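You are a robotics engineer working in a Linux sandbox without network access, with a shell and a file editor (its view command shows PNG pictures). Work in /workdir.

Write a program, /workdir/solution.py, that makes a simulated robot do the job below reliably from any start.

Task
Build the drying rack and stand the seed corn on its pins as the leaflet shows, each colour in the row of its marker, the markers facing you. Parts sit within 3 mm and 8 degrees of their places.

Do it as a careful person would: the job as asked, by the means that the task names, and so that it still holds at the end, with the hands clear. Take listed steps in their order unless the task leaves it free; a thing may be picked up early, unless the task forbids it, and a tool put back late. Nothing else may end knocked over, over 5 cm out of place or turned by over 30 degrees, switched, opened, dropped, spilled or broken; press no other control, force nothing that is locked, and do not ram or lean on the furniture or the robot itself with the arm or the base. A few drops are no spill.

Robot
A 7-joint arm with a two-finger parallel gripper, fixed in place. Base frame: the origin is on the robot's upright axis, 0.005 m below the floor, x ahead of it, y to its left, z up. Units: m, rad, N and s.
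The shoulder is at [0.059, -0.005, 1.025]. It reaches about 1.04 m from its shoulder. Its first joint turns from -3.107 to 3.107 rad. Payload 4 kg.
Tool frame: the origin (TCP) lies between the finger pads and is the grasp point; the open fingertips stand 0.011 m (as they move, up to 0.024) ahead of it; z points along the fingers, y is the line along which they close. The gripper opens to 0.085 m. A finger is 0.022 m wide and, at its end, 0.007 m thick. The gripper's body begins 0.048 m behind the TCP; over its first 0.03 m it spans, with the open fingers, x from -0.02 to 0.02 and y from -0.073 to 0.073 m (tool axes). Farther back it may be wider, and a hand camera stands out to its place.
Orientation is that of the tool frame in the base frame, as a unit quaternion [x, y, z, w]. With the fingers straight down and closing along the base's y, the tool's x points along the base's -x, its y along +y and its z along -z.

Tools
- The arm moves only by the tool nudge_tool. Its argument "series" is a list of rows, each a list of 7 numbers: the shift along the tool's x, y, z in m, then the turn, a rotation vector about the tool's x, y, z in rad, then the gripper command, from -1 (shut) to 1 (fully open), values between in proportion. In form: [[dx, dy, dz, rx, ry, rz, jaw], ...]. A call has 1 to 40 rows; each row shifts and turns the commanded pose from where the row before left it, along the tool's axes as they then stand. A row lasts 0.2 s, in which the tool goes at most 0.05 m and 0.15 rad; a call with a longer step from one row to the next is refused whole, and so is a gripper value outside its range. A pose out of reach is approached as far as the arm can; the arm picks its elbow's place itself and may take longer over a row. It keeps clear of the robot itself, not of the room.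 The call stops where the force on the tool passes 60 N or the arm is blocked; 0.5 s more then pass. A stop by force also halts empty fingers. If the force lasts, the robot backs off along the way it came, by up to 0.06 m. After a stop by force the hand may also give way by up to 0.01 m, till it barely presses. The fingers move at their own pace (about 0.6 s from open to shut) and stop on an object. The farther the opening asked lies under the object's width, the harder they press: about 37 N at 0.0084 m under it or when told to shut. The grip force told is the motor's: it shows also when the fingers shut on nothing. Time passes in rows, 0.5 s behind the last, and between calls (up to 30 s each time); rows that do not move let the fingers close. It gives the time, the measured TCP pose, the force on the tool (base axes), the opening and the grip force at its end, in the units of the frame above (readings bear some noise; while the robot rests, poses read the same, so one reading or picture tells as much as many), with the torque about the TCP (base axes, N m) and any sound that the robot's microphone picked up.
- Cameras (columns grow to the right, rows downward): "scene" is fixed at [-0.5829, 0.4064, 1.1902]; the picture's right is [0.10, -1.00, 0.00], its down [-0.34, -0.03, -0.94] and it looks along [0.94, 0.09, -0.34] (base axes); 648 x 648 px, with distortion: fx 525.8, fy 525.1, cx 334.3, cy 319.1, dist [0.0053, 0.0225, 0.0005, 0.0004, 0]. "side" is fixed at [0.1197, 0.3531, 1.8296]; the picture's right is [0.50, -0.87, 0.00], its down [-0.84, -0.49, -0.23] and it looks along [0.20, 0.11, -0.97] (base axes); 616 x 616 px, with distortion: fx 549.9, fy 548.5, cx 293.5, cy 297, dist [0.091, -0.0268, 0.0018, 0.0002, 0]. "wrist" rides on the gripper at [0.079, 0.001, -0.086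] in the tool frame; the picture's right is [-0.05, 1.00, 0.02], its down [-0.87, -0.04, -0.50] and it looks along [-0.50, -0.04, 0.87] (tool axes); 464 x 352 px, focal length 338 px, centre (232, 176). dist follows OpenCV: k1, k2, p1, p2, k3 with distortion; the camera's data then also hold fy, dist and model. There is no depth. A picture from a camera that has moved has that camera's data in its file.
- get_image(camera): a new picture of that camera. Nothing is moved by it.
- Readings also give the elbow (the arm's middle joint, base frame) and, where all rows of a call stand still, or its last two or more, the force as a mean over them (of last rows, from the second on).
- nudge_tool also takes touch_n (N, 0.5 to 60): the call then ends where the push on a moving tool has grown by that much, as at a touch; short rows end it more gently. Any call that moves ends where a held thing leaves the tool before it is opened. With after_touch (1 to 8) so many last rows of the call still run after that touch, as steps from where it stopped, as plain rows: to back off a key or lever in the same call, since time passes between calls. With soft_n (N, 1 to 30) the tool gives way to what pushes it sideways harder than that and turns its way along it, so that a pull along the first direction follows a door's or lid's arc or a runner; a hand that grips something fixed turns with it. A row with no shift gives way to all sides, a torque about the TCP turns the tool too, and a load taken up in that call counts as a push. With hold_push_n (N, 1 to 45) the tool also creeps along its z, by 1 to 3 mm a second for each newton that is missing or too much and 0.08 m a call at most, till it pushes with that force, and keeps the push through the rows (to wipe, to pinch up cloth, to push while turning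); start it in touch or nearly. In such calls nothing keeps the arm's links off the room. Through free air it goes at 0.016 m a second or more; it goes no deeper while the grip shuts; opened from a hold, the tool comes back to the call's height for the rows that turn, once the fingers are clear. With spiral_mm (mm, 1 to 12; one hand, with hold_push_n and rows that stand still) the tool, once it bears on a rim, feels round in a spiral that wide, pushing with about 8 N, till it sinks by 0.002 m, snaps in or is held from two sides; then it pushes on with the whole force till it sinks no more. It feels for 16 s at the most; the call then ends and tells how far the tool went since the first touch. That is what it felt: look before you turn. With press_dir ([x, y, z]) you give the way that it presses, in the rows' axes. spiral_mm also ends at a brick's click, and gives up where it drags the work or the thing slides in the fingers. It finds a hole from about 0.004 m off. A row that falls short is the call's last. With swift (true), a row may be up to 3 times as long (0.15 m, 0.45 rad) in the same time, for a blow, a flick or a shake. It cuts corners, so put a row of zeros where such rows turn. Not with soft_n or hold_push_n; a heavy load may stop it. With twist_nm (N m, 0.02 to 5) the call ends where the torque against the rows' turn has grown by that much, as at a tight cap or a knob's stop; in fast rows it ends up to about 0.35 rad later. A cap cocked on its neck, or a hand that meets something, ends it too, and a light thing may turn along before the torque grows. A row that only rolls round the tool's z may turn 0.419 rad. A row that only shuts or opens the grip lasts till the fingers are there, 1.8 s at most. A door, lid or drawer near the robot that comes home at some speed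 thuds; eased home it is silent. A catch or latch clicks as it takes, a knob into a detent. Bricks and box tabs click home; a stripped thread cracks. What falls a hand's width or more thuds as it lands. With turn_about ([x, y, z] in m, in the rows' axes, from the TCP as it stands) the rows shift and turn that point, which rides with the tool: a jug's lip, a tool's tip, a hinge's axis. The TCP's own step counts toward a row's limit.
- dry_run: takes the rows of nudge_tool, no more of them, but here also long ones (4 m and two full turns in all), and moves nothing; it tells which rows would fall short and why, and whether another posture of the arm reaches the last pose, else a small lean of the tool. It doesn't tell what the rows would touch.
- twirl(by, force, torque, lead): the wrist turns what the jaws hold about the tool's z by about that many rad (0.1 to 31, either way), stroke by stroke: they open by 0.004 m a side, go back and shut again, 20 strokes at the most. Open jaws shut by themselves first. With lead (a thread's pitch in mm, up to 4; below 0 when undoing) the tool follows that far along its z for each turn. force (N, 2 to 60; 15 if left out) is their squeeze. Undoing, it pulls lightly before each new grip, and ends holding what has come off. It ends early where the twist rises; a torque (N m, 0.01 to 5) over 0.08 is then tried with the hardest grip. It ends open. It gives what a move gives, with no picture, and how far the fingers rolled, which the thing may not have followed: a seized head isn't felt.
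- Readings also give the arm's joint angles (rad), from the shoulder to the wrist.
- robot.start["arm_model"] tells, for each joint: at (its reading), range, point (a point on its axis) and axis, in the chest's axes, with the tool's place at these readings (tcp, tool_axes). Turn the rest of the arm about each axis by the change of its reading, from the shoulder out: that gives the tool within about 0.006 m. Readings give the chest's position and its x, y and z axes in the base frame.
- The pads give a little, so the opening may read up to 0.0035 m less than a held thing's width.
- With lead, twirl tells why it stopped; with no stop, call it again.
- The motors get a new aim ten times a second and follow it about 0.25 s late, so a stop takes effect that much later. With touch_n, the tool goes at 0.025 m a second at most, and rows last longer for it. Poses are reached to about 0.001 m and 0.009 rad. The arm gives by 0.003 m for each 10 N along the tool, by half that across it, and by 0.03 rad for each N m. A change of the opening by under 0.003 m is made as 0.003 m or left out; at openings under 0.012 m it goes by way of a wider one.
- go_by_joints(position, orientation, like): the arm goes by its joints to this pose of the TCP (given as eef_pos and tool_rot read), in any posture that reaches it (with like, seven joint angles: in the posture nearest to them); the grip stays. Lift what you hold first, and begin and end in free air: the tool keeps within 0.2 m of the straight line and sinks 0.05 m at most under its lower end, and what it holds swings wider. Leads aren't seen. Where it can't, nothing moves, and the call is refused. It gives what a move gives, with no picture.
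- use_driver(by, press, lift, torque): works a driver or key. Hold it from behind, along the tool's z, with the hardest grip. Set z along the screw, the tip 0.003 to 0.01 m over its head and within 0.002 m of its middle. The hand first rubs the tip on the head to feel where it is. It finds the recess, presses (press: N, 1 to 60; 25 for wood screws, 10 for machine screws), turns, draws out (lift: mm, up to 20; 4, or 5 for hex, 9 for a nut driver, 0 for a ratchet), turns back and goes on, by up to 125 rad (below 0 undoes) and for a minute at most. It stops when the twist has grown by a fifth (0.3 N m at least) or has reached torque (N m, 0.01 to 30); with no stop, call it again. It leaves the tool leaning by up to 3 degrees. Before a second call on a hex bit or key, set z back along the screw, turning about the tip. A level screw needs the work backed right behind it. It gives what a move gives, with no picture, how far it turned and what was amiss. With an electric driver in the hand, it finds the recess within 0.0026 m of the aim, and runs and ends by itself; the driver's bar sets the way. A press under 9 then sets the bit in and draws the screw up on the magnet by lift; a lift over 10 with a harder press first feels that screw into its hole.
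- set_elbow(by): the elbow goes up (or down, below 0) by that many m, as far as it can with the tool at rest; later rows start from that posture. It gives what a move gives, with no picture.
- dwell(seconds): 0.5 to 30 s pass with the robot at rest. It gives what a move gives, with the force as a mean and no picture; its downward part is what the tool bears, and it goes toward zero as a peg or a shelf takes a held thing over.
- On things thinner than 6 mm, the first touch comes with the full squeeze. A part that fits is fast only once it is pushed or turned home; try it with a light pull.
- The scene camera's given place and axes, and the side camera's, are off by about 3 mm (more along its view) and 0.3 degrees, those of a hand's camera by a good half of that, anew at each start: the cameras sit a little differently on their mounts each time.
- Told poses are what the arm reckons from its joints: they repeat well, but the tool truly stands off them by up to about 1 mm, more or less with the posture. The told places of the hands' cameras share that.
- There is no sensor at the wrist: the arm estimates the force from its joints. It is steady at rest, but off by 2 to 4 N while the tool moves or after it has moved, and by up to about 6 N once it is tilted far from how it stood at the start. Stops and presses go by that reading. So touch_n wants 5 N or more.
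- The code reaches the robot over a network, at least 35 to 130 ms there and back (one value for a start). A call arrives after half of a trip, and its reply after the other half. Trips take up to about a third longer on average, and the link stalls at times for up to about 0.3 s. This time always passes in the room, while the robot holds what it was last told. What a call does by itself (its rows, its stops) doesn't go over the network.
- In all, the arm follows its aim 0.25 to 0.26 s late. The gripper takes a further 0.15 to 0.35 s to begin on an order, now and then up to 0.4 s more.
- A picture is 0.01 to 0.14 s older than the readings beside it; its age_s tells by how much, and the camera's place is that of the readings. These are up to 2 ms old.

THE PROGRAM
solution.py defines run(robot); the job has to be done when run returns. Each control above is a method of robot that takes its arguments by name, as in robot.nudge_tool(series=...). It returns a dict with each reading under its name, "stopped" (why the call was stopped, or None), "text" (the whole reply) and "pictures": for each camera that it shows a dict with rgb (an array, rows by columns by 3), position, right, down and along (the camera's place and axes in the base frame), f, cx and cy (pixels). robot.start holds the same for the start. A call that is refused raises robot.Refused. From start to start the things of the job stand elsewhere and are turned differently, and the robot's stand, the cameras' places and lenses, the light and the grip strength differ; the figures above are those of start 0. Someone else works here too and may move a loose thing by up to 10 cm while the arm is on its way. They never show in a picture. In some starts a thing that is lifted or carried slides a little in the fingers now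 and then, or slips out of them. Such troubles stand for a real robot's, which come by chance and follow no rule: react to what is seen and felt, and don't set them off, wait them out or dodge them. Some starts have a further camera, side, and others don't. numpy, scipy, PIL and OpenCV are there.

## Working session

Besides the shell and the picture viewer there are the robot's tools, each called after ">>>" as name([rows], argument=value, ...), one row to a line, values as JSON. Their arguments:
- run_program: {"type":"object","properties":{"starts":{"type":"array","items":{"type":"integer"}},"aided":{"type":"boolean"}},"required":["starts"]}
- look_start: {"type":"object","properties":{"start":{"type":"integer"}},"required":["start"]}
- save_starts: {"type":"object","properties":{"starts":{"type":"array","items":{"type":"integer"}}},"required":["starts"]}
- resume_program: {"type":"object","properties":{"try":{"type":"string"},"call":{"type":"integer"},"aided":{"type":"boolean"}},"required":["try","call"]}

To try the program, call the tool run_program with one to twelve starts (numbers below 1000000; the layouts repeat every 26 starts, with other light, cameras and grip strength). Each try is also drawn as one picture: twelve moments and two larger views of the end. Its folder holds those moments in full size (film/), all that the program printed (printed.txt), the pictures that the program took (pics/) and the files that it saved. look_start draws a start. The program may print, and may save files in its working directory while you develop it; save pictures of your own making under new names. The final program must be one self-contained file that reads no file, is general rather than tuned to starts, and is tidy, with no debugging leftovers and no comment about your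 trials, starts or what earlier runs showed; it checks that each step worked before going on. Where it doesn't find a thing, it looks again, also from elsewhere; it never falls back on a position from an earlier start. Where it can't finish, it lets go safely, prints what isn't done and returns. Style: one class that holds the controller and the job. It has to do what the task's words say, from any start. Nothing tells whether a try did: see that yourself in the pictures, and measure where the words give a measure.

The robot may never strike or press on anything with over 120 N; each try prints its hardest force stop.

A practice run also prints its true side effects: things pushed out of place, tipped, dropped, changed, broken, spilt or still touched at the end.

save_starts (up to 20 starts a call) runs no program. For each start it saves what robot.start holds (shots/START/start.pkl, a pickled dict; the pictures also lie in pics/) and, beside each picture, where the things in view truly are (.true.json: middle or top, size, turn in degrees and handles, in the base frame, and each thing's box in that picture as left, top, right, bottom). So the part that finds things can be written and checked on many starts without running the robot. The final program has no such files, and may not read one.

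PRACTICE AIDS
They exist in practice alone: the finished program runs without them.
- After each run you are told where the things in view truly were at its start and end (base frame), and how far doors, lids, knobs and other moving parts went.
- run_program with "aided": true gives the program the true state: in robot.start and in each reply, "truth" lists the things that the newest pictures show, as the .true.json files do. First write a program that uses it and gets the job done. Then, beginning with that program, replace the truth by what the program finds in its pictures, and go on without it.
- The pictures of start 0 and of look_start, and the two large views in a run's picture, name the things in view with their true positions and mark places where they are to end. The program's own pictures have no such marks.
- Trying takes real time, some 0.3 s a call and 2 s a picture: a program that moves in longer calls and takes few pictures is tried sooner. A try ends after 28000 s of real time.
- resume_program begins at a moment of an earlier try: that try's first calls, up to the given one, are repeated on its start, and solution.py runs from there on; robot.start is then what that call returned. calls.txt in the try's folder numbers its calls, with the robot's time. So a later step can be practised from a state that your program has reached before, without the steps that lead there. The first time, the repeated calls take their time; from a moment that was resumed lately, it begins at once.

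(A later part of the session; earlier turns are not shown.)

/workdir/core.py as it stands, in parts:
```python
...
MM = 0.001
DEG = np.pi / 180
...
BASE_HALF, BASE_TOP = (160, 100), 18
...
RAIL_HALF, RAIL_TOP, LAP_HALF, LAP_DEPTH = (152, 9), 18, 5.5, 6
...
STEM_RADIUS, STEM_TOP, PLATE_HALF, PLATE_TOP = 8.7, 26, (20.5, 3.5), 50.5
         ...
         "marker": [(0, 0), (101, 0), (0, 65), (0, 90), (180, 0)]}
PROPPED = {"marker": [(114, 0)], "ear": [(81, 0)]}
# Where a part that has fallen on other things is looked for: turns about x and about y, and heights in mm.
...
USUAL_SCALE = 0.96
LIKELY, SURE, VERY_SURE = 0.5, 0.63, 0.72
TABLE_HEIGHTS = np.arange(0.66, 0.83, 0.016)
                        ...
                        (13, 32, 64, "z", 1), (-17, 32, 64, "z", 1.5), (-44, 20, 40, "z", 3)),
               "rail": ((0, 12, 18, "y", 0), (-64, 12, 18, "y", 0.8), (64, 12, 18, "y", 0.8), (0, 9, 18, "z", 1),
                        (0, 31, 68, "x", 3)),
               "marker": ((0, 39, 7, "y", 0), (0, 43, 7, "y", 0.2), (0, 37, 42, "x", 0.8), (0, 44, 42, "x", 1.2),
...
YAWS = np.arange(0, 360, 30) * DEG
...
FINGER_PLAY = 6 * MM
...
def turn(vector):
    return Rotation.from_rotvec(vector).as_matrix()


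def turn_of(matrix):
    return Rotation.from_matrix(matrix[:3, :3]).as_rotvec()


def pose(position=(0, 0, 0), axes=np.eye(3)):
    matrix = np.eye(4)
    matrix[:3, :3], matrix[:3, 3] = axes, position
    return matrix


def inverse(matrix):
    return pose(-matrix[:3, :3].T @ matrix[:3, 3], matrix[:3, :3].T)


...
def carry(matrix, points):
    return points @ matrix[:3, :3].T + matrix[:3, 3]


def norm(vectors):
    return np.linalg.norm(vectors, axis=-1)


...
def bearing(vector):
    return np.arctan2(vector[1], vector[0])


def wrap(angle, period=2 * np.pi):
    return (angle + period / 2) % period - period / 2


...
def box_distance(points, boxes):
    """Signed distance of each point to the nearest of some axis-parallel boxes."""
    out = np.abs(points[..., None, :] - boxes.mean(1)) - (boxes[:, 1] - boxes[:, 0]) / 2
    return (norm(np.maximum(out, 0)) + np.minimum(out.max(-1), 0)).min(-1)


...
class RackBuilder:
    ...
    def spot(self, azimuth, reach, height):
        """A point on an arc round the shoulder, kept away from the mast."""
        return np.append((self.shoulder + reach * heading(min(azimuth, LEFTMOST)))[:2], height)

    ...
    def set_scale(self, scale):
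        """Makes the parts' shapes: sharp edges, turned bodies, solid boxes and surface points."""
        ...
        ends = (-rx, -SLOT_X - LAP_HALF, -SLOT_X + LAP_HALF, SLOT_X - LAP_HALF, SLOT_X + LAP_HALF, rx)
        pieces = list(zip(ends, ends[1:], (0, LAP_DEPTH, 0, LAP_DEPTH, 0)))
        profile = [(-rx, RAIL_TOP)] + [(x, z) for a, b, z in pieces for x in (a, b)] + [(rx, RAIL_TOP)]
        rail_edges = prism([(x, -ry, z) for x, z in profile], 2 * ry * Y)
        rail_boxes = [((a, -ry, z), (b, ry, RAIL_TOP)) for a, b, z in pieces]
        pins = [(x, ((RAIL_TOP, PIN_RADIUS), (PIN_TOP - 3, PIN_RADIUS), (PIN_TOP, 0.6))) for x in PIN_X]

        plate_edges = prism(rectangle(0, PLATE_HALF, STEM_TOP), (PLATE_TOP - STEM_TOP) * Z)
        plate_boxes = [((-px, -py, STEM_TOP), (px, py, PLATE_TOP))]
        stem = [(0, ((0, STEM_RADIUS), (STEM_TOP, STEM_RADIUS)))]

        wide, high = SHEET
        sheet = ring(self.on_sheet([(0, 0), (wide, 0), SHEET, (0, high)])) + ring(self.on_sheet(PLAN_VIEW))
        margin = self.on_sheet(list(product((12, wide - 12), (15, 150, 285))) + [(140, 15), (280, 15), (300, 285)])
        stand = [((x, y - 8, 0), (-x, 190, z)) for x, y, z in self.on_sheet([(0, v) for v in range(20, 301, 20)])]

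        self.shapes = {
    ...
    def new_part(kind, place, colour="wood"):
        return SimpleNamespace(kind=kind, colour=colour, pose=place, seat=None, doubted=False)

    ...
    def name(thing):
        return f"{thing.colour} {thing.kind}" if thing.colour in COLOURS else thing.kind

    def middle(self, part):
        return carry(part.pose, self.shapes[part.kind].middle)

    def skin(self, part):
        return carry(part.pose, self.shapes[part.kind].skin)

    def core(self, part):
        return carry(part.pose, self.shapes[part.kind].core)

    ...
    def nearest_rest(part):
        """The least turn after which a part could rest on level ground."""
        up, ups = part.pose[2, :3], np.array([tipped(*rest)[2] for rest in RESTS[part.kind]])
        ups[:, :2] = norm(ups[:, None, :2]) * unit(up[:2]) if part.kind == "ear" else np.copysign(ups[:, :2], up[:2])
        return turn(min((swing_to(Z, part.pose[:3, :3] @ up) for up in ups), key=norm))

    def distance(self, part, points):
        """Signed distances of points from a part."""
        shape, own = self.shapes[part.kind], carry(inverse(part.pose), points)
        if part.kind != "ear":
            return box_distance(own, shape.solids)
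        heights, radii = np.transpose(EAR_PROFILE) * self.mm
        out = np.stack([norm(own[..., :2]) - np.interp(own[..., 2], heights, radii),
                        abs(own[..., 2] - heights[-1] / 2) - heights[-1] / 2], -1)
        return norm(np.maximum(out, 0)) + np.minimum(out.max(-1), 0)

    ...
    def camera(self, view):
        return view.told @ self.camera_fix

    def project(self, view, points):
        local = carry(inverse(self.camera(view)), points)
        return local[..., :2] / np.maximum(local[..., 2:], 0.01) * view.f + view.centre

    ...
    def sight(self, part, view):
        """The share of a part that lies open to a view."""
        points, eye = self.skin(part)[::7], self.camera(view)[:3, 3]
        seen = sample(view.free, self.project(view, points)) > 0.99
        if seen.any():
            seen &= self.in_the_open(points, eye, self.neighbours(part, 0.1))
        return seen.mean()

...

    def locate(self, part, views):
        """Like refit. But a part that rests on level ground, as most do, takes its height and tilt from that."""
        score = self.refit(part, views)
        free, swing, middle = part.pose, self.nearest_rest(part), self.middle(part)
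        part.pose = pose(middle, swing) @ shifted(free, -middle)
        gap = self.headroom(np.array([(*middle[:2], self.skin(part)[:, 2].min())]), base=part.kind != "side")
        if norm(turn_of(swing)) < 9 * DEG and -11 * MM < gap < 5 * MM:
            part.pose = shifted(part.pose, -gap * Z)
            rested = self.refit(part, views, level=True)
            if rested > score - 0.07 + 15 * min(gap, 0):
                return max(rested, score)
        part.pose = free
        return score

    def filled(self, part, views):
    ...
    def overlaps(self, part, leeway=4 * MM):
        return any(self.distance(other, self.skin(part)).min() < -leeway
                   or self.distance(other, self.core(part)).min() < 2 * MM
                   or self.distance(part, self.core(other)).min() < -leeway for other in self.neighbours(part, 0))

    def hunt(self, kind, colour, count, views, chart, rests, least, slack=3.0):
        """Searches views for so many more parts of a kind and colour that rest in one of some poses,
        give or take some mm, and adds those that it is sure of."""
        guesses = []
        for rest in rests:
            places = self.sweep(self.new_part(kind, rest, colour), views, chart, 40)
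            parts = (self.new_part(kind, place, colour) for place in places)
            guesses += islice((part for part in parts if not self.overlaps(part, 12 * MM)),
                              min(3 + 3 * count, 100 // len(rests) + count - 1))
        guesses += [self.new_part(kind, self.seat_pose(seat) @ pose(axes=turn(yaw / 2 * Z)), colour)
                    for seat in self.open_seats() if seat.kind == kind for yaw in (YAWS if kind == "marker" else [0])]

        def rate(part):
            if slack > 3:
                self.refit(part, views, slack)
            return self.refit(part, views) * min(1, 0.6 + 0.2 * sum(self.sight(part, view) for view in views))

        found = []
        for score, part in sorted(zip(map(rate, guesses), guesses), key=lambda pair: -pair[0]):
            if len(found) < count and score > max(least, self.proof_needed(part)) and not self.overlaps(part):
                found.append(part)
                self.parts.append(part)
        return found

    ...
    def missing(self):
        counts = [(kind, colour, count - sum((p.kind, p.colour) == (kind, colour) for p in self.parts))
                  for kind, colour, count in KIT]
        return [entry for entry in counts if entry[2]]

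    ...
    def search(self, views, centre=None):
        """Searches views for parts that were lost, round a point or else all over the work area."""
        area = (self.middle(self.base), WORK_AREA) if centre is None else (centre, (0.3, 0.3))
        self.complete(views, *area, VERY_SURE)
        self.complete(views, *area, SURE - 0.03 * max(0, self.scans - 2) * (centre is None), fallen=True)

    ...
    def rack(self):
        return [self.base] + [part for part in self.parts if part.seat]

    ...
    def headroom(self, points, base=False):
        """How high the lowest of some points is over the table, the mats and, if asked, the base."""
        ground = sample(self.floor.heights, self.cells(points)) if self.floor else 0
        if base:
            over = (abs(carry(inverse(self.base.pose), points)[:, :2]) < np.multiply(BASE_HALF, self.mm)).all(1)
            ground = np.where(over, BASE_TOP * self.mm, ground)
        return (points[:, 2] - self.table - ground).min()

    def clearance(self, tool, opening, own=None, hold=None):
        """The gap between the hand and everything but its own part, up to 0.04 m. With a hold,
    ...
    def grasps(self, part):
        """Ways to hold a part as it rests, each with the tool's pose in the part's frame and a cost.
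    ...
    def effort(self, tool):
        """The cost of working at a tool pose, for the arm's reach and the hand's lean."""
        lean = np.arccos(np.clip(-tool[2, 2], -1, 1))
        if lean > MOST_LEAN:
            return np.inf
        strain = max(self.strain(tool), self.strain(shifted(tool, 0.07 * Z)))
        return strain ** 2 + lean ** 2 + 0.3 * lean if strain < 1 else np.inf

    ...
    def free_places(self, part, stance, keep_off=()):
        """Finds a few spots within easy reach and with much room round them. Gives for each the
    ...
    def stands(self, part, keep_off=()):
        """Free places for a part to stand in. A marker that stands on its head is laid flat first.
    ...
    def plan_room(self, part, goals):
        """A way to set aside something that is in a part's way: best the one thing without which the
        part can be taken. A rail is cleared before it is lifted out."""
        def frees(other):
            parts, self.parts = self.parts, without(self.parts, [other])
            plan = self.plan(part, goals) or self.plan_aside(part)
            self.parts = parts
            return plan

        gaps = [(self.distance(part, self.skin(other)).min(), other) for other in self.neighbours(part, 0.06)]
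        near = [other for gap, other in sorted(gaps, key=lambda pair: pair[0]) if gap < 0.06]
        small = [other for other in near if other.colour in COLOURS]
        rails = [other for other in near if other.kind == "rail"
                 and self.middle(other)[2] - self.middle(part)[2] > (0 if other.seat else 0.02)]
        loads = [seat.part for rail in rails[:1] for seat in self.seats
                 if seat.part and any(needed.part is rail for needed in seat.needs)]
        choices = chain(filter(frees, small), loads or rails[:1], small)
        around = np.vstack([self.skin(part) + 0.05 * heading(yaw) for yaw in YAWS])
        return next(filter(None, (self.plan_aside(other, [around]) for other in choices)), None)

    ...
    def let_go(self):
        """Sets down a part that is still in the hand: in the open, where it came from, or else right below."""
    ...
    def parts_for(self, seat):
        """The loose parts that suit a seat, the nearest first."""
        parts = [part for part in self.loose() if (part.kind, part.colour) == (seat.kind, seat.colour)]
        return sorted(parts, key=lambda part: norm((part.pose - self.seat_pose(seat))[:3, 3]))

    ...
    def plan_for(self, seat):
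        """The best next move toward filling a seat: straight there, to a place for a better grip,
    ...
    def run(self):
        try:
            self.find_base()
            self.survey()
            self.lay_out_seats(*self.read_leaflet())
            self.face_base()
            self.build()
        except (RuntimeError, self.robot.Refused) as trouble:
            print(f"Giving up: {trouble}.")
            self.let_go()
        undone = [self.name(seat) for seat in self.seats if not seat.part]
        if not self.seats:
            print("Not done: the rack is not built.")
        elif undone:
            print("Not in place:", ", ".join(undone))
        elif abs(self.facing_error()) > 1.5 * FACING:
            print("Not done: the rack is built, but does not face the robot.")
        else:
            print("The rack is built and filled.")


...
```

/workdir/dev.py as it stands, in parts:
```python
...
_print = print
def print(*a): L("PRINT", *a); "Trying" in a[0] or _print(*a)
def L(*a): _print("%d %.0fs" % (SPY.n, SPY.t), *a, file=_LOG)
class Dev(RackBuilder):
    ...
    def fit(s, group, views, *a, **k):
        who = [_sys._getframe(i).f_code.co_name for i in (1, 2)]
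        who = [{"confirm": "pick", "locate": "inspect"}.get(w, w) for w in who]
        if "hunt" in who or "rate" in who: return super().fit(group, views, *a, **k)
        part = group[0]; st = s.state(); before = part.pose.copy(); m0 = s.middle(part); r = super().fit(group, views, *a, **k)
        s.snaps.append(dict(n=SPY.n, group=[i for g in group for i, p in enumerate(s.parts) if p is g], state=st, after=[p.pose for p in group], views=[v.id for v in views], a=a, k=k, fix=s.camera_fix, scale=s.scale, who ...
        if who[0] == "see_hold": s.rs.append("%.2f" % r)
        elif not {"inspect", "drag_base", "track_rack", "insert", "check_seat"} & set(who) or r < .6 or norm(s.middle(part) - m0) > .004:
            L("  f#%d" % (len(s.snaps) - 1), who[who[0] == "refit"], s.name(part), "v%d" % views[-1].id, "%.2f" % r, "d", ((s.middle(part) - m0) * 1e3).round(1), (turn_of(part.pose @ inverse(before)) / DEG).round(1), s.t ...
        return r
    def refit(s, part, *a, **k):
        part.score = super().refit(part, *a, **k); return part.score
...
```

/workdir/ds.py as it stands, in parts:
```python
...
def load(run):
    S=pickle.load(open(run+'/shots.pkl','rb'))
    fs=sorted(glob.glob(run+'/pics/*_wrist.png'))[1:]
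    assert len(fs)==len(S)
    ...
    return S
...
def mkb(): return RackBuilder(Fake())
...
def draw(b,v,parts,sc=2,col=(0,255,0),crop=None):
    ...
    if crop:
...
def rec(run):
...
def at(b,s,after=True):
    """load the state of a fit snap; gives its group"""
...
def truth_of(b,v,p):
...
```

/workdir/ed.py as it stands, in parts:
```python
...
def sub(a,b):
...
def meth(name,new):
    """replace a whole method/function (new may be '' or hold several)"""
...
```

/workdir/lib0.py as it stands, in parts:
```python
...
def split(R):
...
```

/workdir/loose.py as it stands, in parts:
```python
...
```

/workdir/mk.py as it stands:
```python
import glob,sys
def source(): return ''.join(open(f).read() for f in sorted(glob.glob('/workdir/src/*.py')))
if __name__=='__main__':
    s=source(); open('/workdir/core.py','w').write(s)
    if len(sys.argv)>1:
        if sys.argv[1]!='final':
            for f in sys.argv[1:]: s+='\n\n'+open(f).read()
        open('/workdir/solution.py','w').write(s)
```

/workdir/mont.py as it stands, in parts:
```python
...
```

```bash
cd /workdir && export OMP_NUM_THREADS=1 && cat > e.py <<'E'
from ed import *
sub('''    def distance(self, part, points):
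        """Signed distances of points from a part."""
        shape, own = self.shapes[part.kind], carry(inverse(part.pose), points)
        if part.kind != "ear":
            return box_distance(own, shape.solids)''','''    def distance(self, part, points, pins=True):
        """Signed distances of points from a part; from a rail with or without its pins."""
        shape, own = self.shapes[part.kind], carry(inverse(part.pose), points)
        if part.kind != "ear":
            return box_distance(own, shape.boxes if part.kind == "rail" and not pins else shape.solids)''')
sub('''or self.distance(other, self.core(part)).min() < 2 * MM''','''or self.distance(other, self.core(part), pins=False).min() < 2 * MM''')
sub('''    def locate(self, part, views):
        """Like refit. But a part that rests on level ground, as most do, takes its height and tilt from that."""
''','''    def locate(self, part, views):
        """Finds a part again about where it was; it may have spun or rolled over on the spot."""
        start, pivot, fits = part.pose, pose(RAIL_TOP / 2 * self.mm * Z), []
        for twist in [0 * Z] + TWISTS.get(part.kind, []):
            part.pose = start @ pivot @ pose(axes=turn(twist * DEG)) @ inverse(pivot)
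            fits.append((self.settle(part, views), part.pose))
            if fits[-1][0] > CERTAIN:
                break
        score, part.pose = max(fits, key=lambda fit: fit[0])
        return score

    def settle(self, part, views):
        """Like refit. But a part that rests on level ground, as most do, takes its height and tilt from that."""
''')
sub('''PROPPED = {''','''TWISTS = {"rail": [90 * X, -90 * X], "marker": [yaw * Z for yaw in (30, -30, 60, -60, 90)]}
PROPPED = {''')
sub("LIKELY, SURE, VERY_SURE = 0.5, 0.63, 0.72","LIKELY, SURE, VERY_SURE, CERTAIN = 0.5, 0.63, 0.72, 0.8")
E
python3 e.py && python3 mk.py && sed -i 's/"locate": "inspect"/"settle": "inspect"/' dev.py && cat > t.py <<'E'
from ds import *
import sys
for r,kind in (('020_start68','rail'),('020_start59','marker'),('020_start59','rail')):
    b,V,snaps=rec('runs/'+r); states,floor=pickle.load(open('runs/%s/states.pkl'%r,'rb'))
    n=0
    for i,s in enumerate(snaps):
        if s['who'][:2]==['refit','inspect'] and s['group']:
            G=at(b,s,False); b.floor=floor
            if G[0].kind!=kind or s['a'][0][2]==0.3 or (kind=='marker' and s['r']>.7): continue
            lo=min(s['views']); views=[V[k] for k in s['views']]
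            p0=G[0].pose; s0=b.settle(G[0],views); G[0].pose=p0; s1=b.locate(G[0],views)
            print(r,i,len(views),'%.2f -> %.2f turn %.0f'%(s0,s1,norm(turn_of(inverse(p0)@G[0].pose))/DEG),end=' ; '); n+=1
            if n>14: break
    print()
E
python3 t.py
```

```text
(no output)
```

```bash
cd /workdir && export OMP_NUM_THREADS=1 && cat > t_rail.py <<'E'
from ds import *
import time,sys,collections
for r,k in (('020_start64',1),('020_start70',0)):
    states,floor=pickle.load(open('runs/%s/states.pkl'%r,'rb')); b=mkb()
    idx=[int(l.split('s#')[1]) for l in open('runs/%s/log.txt'%r) if '=== FILL 4' in l][k]
    b.__dict__.update(pickle.loads(states[idx][2])); b.floor=floor; b.set_scale(b.scale); b.failed_grasps=[]
    seat=b.seats[4]; p=b.parts_for(seat)[0]
    G=collections.defaultdict(list)
    for g in b.grasps(p): G[round(g.width*1e3),round(g.hold[0,3]*100)].append(g)
    o=[]
    for w,gs in G.items():
        ok=[g for g in gs if b.effort(p.pose@g.hold)<9]; c=sorted(round(1e3*b.clearance(p.pose@g.hold,g.width+FINGER_PLAY,p)) for g in ok)
        o.append('w%s n%d reach%d clear%s'%(w,len(gs),len(ok),c[-3:]))
    F=b.free_places(p,b.nearest_rest(p)@p.pose[:3,:3])
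    print(r,p.pose[2,:3],'head %.1f'%(1e3*b.headroom(b.skin(p))),'dist %.2f'%norm((b.middle(p)-b.shoulder)[:2]),*o,'places',[len(f) for f in F],[len(f) for f in b.stands(p)],sep=' | ')
    try: pl=b.plan_for(seat); print(b.name(pl.part),pl.part is p,pl.goal[2,:3],pl.cost)
    except RuntimeError as e: print(e)
E
python3 t_rail.py; python3 loose.py 020/70:rail 020/64:rail
```

```text
020_start64 | [-0.02  1.   -0.09] | head -0.3 | dist 0.63 | w(17, 0) n8 reach8 clear[-12, -4, -4] | w(17, -1) n7 reach7 clear[-8, -8, -6] | w(17, 1) n1 reach0 clear[] | places | [1, 1, 2, 2, 2] | [1, 3, 1, 1, 2]
rail False [0. 0. 1.] 0.0035884816444233607
020_start70 | [-0.  1.  0.] | head -0.7 | dist 0.67 | w(17, 0) n6 reach4 clear[9, 9, 9] | w(17, 1) n7 reach0 clear[] | w(17, -1) n7 reach7 clear[9, 9, 9] | w(63, 0) n2 reach2 clear[-23, -16] | places | [1, 1, 1] | [1, 1, 1, 1]
no rail is within reach
020/70:rail 1091 [0.25 0.65 0.76] [0. 1. 0.] 90
020/64:rail 1498 [0.33 0.58 0.74] [-0.  1. -0.] 96
```

View /workdir/v/a.png

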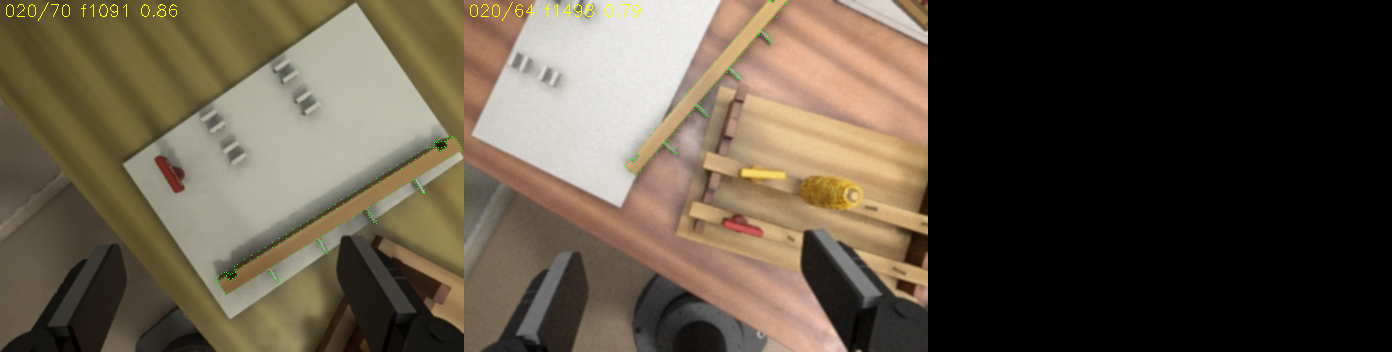

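```bash
cd /workdir && export OMP_NUM_THREADS=1 && cat > e.py <<'E'
from ed import *
sub('''(0, 9, 18, "z", 1),
                        (0, 31, 68, "x", 3)),''','''(0, 9, 18, "z", 1),
                        (-64, 9, 18, "z", 1.8), (64, 9, 18, "z", 1.8), *((x, 31, 68, "x", 3 + abs(x) / 32) for x in (0, -64, 64))),''')
sub('''        rails = [other for other in near if other.kind == "rail"
                 and self.middle(other)[2] - self.middle(part)[2] > (0 if other.seat else 0.02)]''','''        rails = [other for other in near if other.kind == "rail" and (self.in_rack(part) or not other.seat)
                 and self.middle(other)[2] - self.middle(part)[2] > (0 if other.seat else 0.02)]''')
meth('strays','''
    def in_rack(self, part):
        own = carry(inverse(self.base.pose), self.middle(part))
        return (abs(own[:2]) < np.multiply(BASE_HALF, self.mm)).all()

    def strays(self, seat):
        """The loose parts for a seat that lie or stand within the rack."""
        return list(filter(self.in_rack, self.parts_for(seat)))
''')
E
python3 e.py && python3 mk.py && cat >> t_rail.py <<'E'
    for f in F[:3]:
        for g in f:
            print('   goal',(g[:3,3]*1e3).round(),'yaw %.0f'%(wrap(bearing(g[:3,0])-bearing(p.pose[:3,0]))/DEG),[(round(b.effort(g@q.hold),1),round(1e3*b.clearance(g@q.hold,q.width+FINGER_PLAY,p))) for q in b.grasps(p) if b.effort(p.pose@q.hold)<9][:4])
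E
python3 t_rail.py; python3 - <<'E'
import pickle
meta,snaps=pickle.load(open('/workdir/runs/020_start68/rec.pkl','rb'))
import collections
print(collections.Counter(tuple(s['who']) for s in snaps))
s=[s for s in snaps if s['who'][1]=='inspect'][-1]; print(s['a'],s['group'])
E
```

```text
020_start64 | [-0.02  1.   -0.09] | head -0.3 | dist 0.63 | w(17, 0) n8 reach8 clear[-12, -4, -4] | w(17, -1) n7 reach7 clear[-8, -8, -6] | w(17, 1) n1 reach0 clear[] | w(17, -6) n8 reach8 clear[-6, -6, -6] | w(17, -7) n8 reach8 clear[-2, 0, 0] | w(17, -5) n5 reach2 clear[-18, -18] | w(17, 6) n8 reach6 clear[12, 17, 17] | w(17, 7) n8 reach0 clear[] | w(17, 5) n5 reach5 clear[-11, -7, -7] | w(65, -6) n2 reach2 clear[-53, -27] | w(65, 6) n2 reach2 clear[-65, -3] | places | [1, 1, 2, 2, 2] | [1, 3, 1, 1, 2]
rail True [0. 1. 0.] 24.95789272067369
   goal [239. 647. 748.] yaw -11 [(np.float64(0.0), 9), (np.float64(0.3), 9), (np.float64(0.1), 9), (inf, 9)]
   goal [228. 687. 748.] yaw 169 [(inf, 9), (np.float64(0.6), 9), (inf, 9), (np.float64(0.3), 9)]
   goal [512. 456. 740.] yaw 109 [(np.float64(0.0), 9), (np.float64(0.1), 9), (np.float64(0.1), 9), (np.float64(0.2), 9)]
   goal [542. 480. 740.] yaw -71 [(np.float64(0.0), 9), (np.float64(0.1), 9), (np.float64(0.2), 9), (np.float64(0.2), 9)]
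020_start70 | [-0.  1.  0.] | head -0.7 | dist 0.67 | w(17, 0) n6 reach4 clear[9, 9, 9] | w(17, 1) n7 reach0 clear[] | w(17, -1) n7 reach7 clear[9, 9, 9] | w(17, -6) n8 reach8 clear[9, 9, 9] | w(17, -5) n7 reach0 clear[] | w(17, -7) n6 reach6 clear[9, 9, 9] | w(17, 6) n8 reach2 clear[8, 8] | w(17, 5) n7 reach7 clear[8, 8, 8] | w(17, 7) n6 reach0 clear[] | w(63, 0) n2 reach2 clear[-23, -16] | w(63, -6) n2 reach2 clear[-17, -13] | w(63, 6) n2 reach2 clear[-14, -14] | places | [1, 1, 1] | [1, 1, 1, 1]
no rail is within reach
   goal [210. 707. 761.] yaw 180 [(inf, 11), (inf, 11), (inf, 11), (inf, 11)]
   goal [475. 570. 753.] yaw 120 [(inf, 11), (inf, 11), (inf, 11), (inf, 11)]
   goal [442. 666. 753.] yaw -90 [(inf, 0), (inf, 0), (inf, 4), (inf, 4)]
Counter({('refit', 'refit'): 1382, ('fitted', 'see_hold'): 144, ('check_seat', 'check_seat'): 88, ('track_rack', 'find_rack'): 47, ('track_rack', 'insert'): 43, ('track_rack', 'found_seated'): 32, ('drag_base', 'drag_base'): 13, ('insert', 'fill'): 4, ('measure_base', 'find_base'): 1, ('read_leaflet', 'read_leaflet'): 1, ('track_rack', 'drag_base'): 1})Traceback (most recent call last):
  File "<stdin>", line 5, in <module>
IndexError: list index out of range
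```

```bash
cd /workdir && export OMP_NUM_THREADS=1 && cat > e.py <<'E'
from ed import *
sub("100 // len(rests) + count - 1))","100 // len(rests) + count))")
E
python3 e.py && python3 mk.py && cat > t.py <<'E'
from ds import *
import sys
for r,kind in (('020_start68','rail'),('020_start59','marker'),('020_start59','rail')):
    b,V,snaps=rec('runs/'+r); states,floor=pickle.load(open('runs/%s/states.pkl'%r,'rb'))
    n=0; print(r,kind)
    for i,s in enumerate(snaps):
        if s['who'][0]=='refit' and s['group'] and len(s['views'])==3:
            G=at(b,s,False); b.floor=floor
            if G[0].kind!=kind or s['a'][0][2]==0.3 or (kind=='marker' and s['r']>.7): continue
            views=[V[k] for k in s['views']]
            p0=G[0].pose; s0=b.settle(G[0],views); G[0].pose=p0; s1=b.locate(G[0],views)
            print(i,'%.2f>%.2f t%.0f'%(s0,s1,norm(turn_of(inverse(p0)@G[0].pose))/DEG),end=' ; '); n+=1
            if n>24: break
    print()
E
python3 t.py; grep -n "hunt" runs/020_start65/log.txt | grep marker | head
```

```text
020_start68 rail
551 0.88>0.88 t1 ; 553 0.88>0.88 t1 ; 555 0.89>0.89 t2 ; 562 0.87>0.87 t0 ; 564 0.40>0.47 t90 ; 566 0.88>0.88 t0 ; 663 0.88>0.88 t0 ; 665 0.89>0.89 t0 ; 677 0.88>0.88 t0 ; 679 0.88>0.88 t0 ; 701 0.88>0.88 t0 ; 703 0.89>0.89 t0 ; 705 0.86>0.86 t0 ; 707 0.88>0.88 t0 ; 709 0.63>0.74 t130 ; 710 0.84>0.84 t0 ; 714 0.89>0.89 t0 ; 716 0.71>0.78 t81 ; 718 0.86>0.86 t0 ; 734 0.68>0.88 t90 ; 745 0.72>0.87 t90 ; 759 0.67>0.88 t89 ; 770 0.68>0.87 t90 ; 786 0.67>0.88 t89 ; 797 0.70>0.87 t90 ; 
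020_start59 marker
1595 0.02>0.02 t5 ; 1947 0.11>0.87 t81 ; 
020_start59 rail
551 0.87>0.87 t1 ; 553 0.86>0.86 t1 ; 555 0.86>0.86 t0 ; 568 0.83>0.83 t0 ; 570 0.85>0.85 t0 ; 575 0.77>0.77 t0 ; 577 0.69>0.69 t0 ; 579 0.72>0.72 t0 ; 778 0.83>0.83 t0 ; 780 0.83>0.83 t0 ; 782 0.84>0.84 t0 ; 795 0.86>0.86 t0 ; 797 0.85>0.85 t0 ; 799 0.87>0.87 t0 ; 808 0.87>0.87 t0 ; 810 0.85>0.85 t0 ; 813 0.07>0.10 t86 ; 814 0.50>0.50 t0 ; 1244 0.83>0.83 t0 ; 1246 0.67>0.67 t1 ; 1250 0.84>0.84 t0 ; 1252 0.70>0.85 t109 ; 1257 0.86>0.86 t0 ; 1259 0.68>0.84 t90 ; 1269 0.68>0.81 t90 ; 
404:55 83s hunt s#6 marker red 1 v9-22 ['0.77'] 
477:55 83s hunt s#7 marker yellow 1 v9-22 ['0.77'] 
550:55 83s hunt s#8 marker blue 1 v9-22 ['0.83'] 
1121:405 721s hunt s#35 marker blue 1 v106-111 [] MISSING
1170:405 721s hunt s#36 marker blue 1 v106-111 [] MISSING
1297:443 774s hunt s#37 marker blue 1 v112-129 [] MISSING
1370:443 774s hunt s#38 marker blue 1 v112-129 [] MISSING
1501:486 843s hunt s#40 marker blue 1 v132-149 [] MISSING
1574:486 843s hunt s#41 marker blue 1 v132-149 [] MISSING
1706:528 912s hunt s#43 marker blue 1 v152-169 [] MISSING
```

```bash
cd /workdir && export OMP_NUM_THREADS=1 && cat > t_fall.py <<'E'
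from ds import *
import sys,time
r,k,a,z=sys.argv[1],*map(int,sys.argv[2:5])
b,V,snaps=rec('runs/'+r); states,floor=pickle.load(open('runs/%s/states.pkl'%r,'rb'))
b.__dict__.update(pickle.loads(states[k][2])); b.floor=floor; b.set_scale(b.scale)
views=[V[i] for i in range(a,z+1)]; n=len(b.parts); print(b.missing())
c=b.camera(views[0]); c=c[:3,3]+c[:3,2]*.3; c[2]=b.table
t=time.time(); b.search(views,c if len(views)<10 else None); print('%.0fs'%(time.time()-t))
for p in b.parts[n:]: print(b.name(p),b.middle(p),np.arccos(p.pose[2,2])/DEG,b.refit(p,views),truth_of(b,views[0],p))
if b.parts[n:]: cv2.imwrite('v/a.png',np.hstack([draw(b,v,b.parts[n:],3,crop=300) for v in views[:6]])[:,:,::-1])
E
python3 t_fall.py 020_start65 35 106 111
```

```text
[('marker', 'blue', 1)]
15s
```

```bash
cd /workdir && export OMP_NUM_THREADS=1 && cat > t.py <<'E'
from ds import *
import sys,time
r,k,a,z='020_start65',35,106,111
b,V,snaps=rec('runs/'+r); states,floor=pickle.load(open('runs/%s/states.pkl'%r,'rb'))
b.__dict__.update(pickle.loads(states[k][2])); b.floor=floor; b.set_scale(b.scale)
views=[V[i] for i in range(a,z+1)]
t=[t for v in views for t in v.truth if 'blue' in t['name'] and 'marker' in t['name']][0]; print(t, b.table)
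ims=[cv2.resize(cv2.getRectSubPix(v.raw.copy(),(100,100),tuple(map(float,b.project(v,np.array(t['centre']))))),None,fx=2.4,fy=2.4,interpolation=cv2.INTER_CUBIC) for v in views]
R=[]
rng=np.random.default_rng(0)
for yaw in YAWS:
  for sp in YAWS[:6]:
    A=turn(yaw*Z)@turn(156*DEG*X)@turn(sp*Z)
    p=b.new_part('marker',pose(np.array(t['centre'])-A@b.shapes['marker'].middle,A),'blue'); b.refit(p,views,7); R.append((b.refit(p,views),p))
R.sort(key=lambda x:-x[0])
for s,p in R[:6]: print('%.2f'%s,p.pose[2,:3],[round(b.sight(p,v),2) for v in views],b.overlaps(p),b.overlaps(p,.012))
p=R[0][1]
cv2.imwrite('v/a.png',np.vstack([np.hstack(ims),np.hstack([draw(b,v,[p],2.4,crop=240) for v in views])])[:,:,::-1])
E
python3 t.py
```

```text
{'name': 'blue name marker', 'centre': [0.499, 0.143, 0.777], 'size': [0.039, 0.017, 0.048], 'yaw': 42.0, 'tilt': 156, 'foot_top_z': [0.747, 0.807]} 0.7482751556663365
0.56 [-0.3   0.26 -0.92] [np.float64(0.93), np.float64(0.93), np.float64(0.93), np.float64(0.87), np.float64(0.93), np.float64(0.93)] False False
0.56 [-0.3   0.26 -0.92] [np.float64(0.93), np.float64(0.93), np.float64(0.93), np.float64(0.87), np.float64(0.93), np.float64(0.93)] False False
0.56 [-0.29  0.26 -0.92] [np.float64(0.93), np.float64(0.93), np.float64(0.93), np.float64(0.87), np.float64(0.93), np.float64(0.93)] False False
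0.56 [ 0.29 -0.24 -0.93] [np.float64(1.0), np.float64(1.0), np.float64(1.0), np.float64(0.87), np.float64(1.0), np.float64(1.0)] False False
0.56 [ 0.3  -0.26 -0.92] [np.float64(1.0), np.float64(1.0), np.float64(1.0), np.float64(0.87), np.float64(1.0), np.float64(1.0)] False False
0.56 [ 0.3  -0.25 -0.92] [np.float64(1.0), np.float64(1.0), np.float64(1.0), np.float64(0.87), np.float64(1.0), np.float64(1.0)] False False
```

View /workdir/v/a.png

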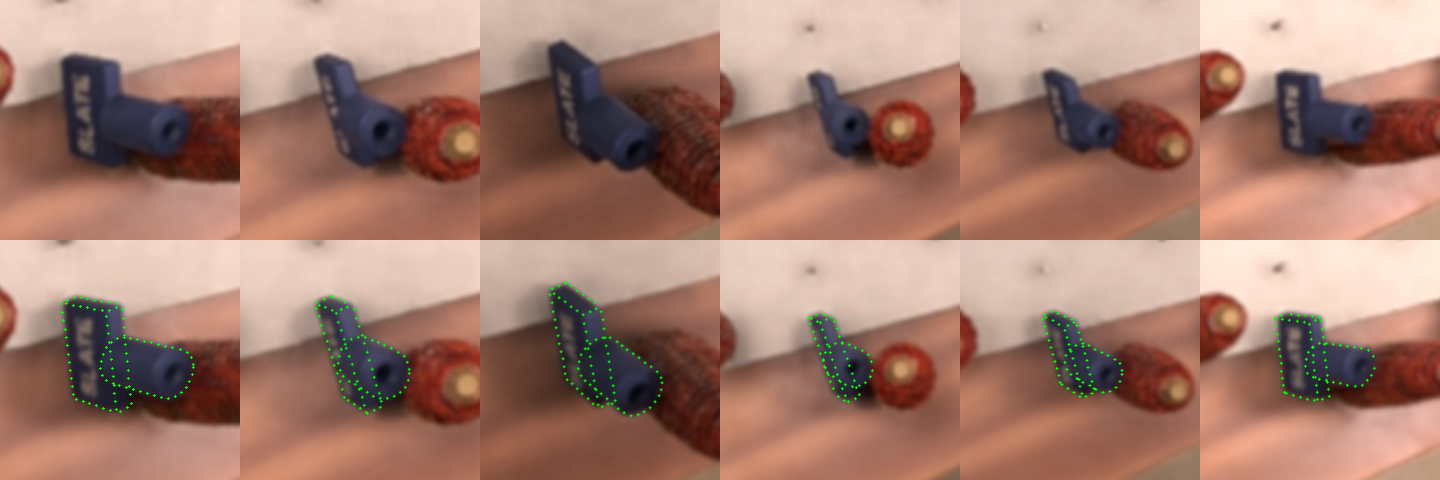

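```bash
cd /workdir && export OMP_NUM_THREADS=1 && cat > e.py <<'E'
from ed import *
sub("plate_boxes = [((-px, -py, STEM_TOP), (px, py, PLATE_TOP))]","""inner = STEM_RADIUS * np.sqrt(0.5)
        plate_boxes = [((-px, -py, STEM_TOP), (px, py, PLATE_TOP)), ((-inner, -inner, 0), (inner, inner, STEM_TOP))]""")
E
python3 e.py && python3 mk.py && python3 t.py | cut -c1-40; python3 t_fall.py 020_start65 35 106 111;  python3 t_fall.py 020_start65 40 132 149
```

```text
{'name': 'blue name marker', 'centre': [
0.62 [-0.3   0.26 -0.92] [np.float64(0.9
0.61 [ 0.3  -0.23 -0.93] [np.float64(1.0
0.61 [ 0.3  -0.26 -0.92] [np.float64(1.0
0.61 [ 0.3  -0.26 -0.92] [np.float64(1.0
0.61 [ 0.3  -0.23 -0.92] [np.float64(0.9
0.61 [-0.3   0.26 -0.92] [np.float64(0.9
[('marker', 'blue', 1)]
14s
[('marker', 'blue', 1)]
19s
blue marker [0.5  0.14 0.78] 157.95384019667947 0.6720986086922296 {'name': 'blue name marker', 'centre': [0.499, 0.143, 0.777], 'size': [0.039, 0.017, 0.048], 'yaw': 42.0, 'tilt': 156, 'foot_top_z': [0.747, 0.807]}
```

```bash
cd /workdir && export OMP_NUM_THREADS=1 && cat > e.py <<'E'
from ed import *
sub('''        except (RuntimeError, self.robot.Refused) as trouble:
            print(f"Giving up: {trouble}.")
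            self.let_go()
''','''        except Exception as trouble:
            print(f"Giving up: {trouble}.")
            self.let_go()
''')
E
python3 e.py && python3 - <<'E'
s=open('/workdir/dev.py').read()
s=s.replace('''def print(*a): L("PRINT", *a);''','''def print(*a): L("PRINT", *a, _tb.format_exc() * ("Giving" in a[0]));''')
open('/workdir/dev.py','w').write(s)
E
python3 mk.py && python3 mk.py dev.py
```

```text
(no output)
```

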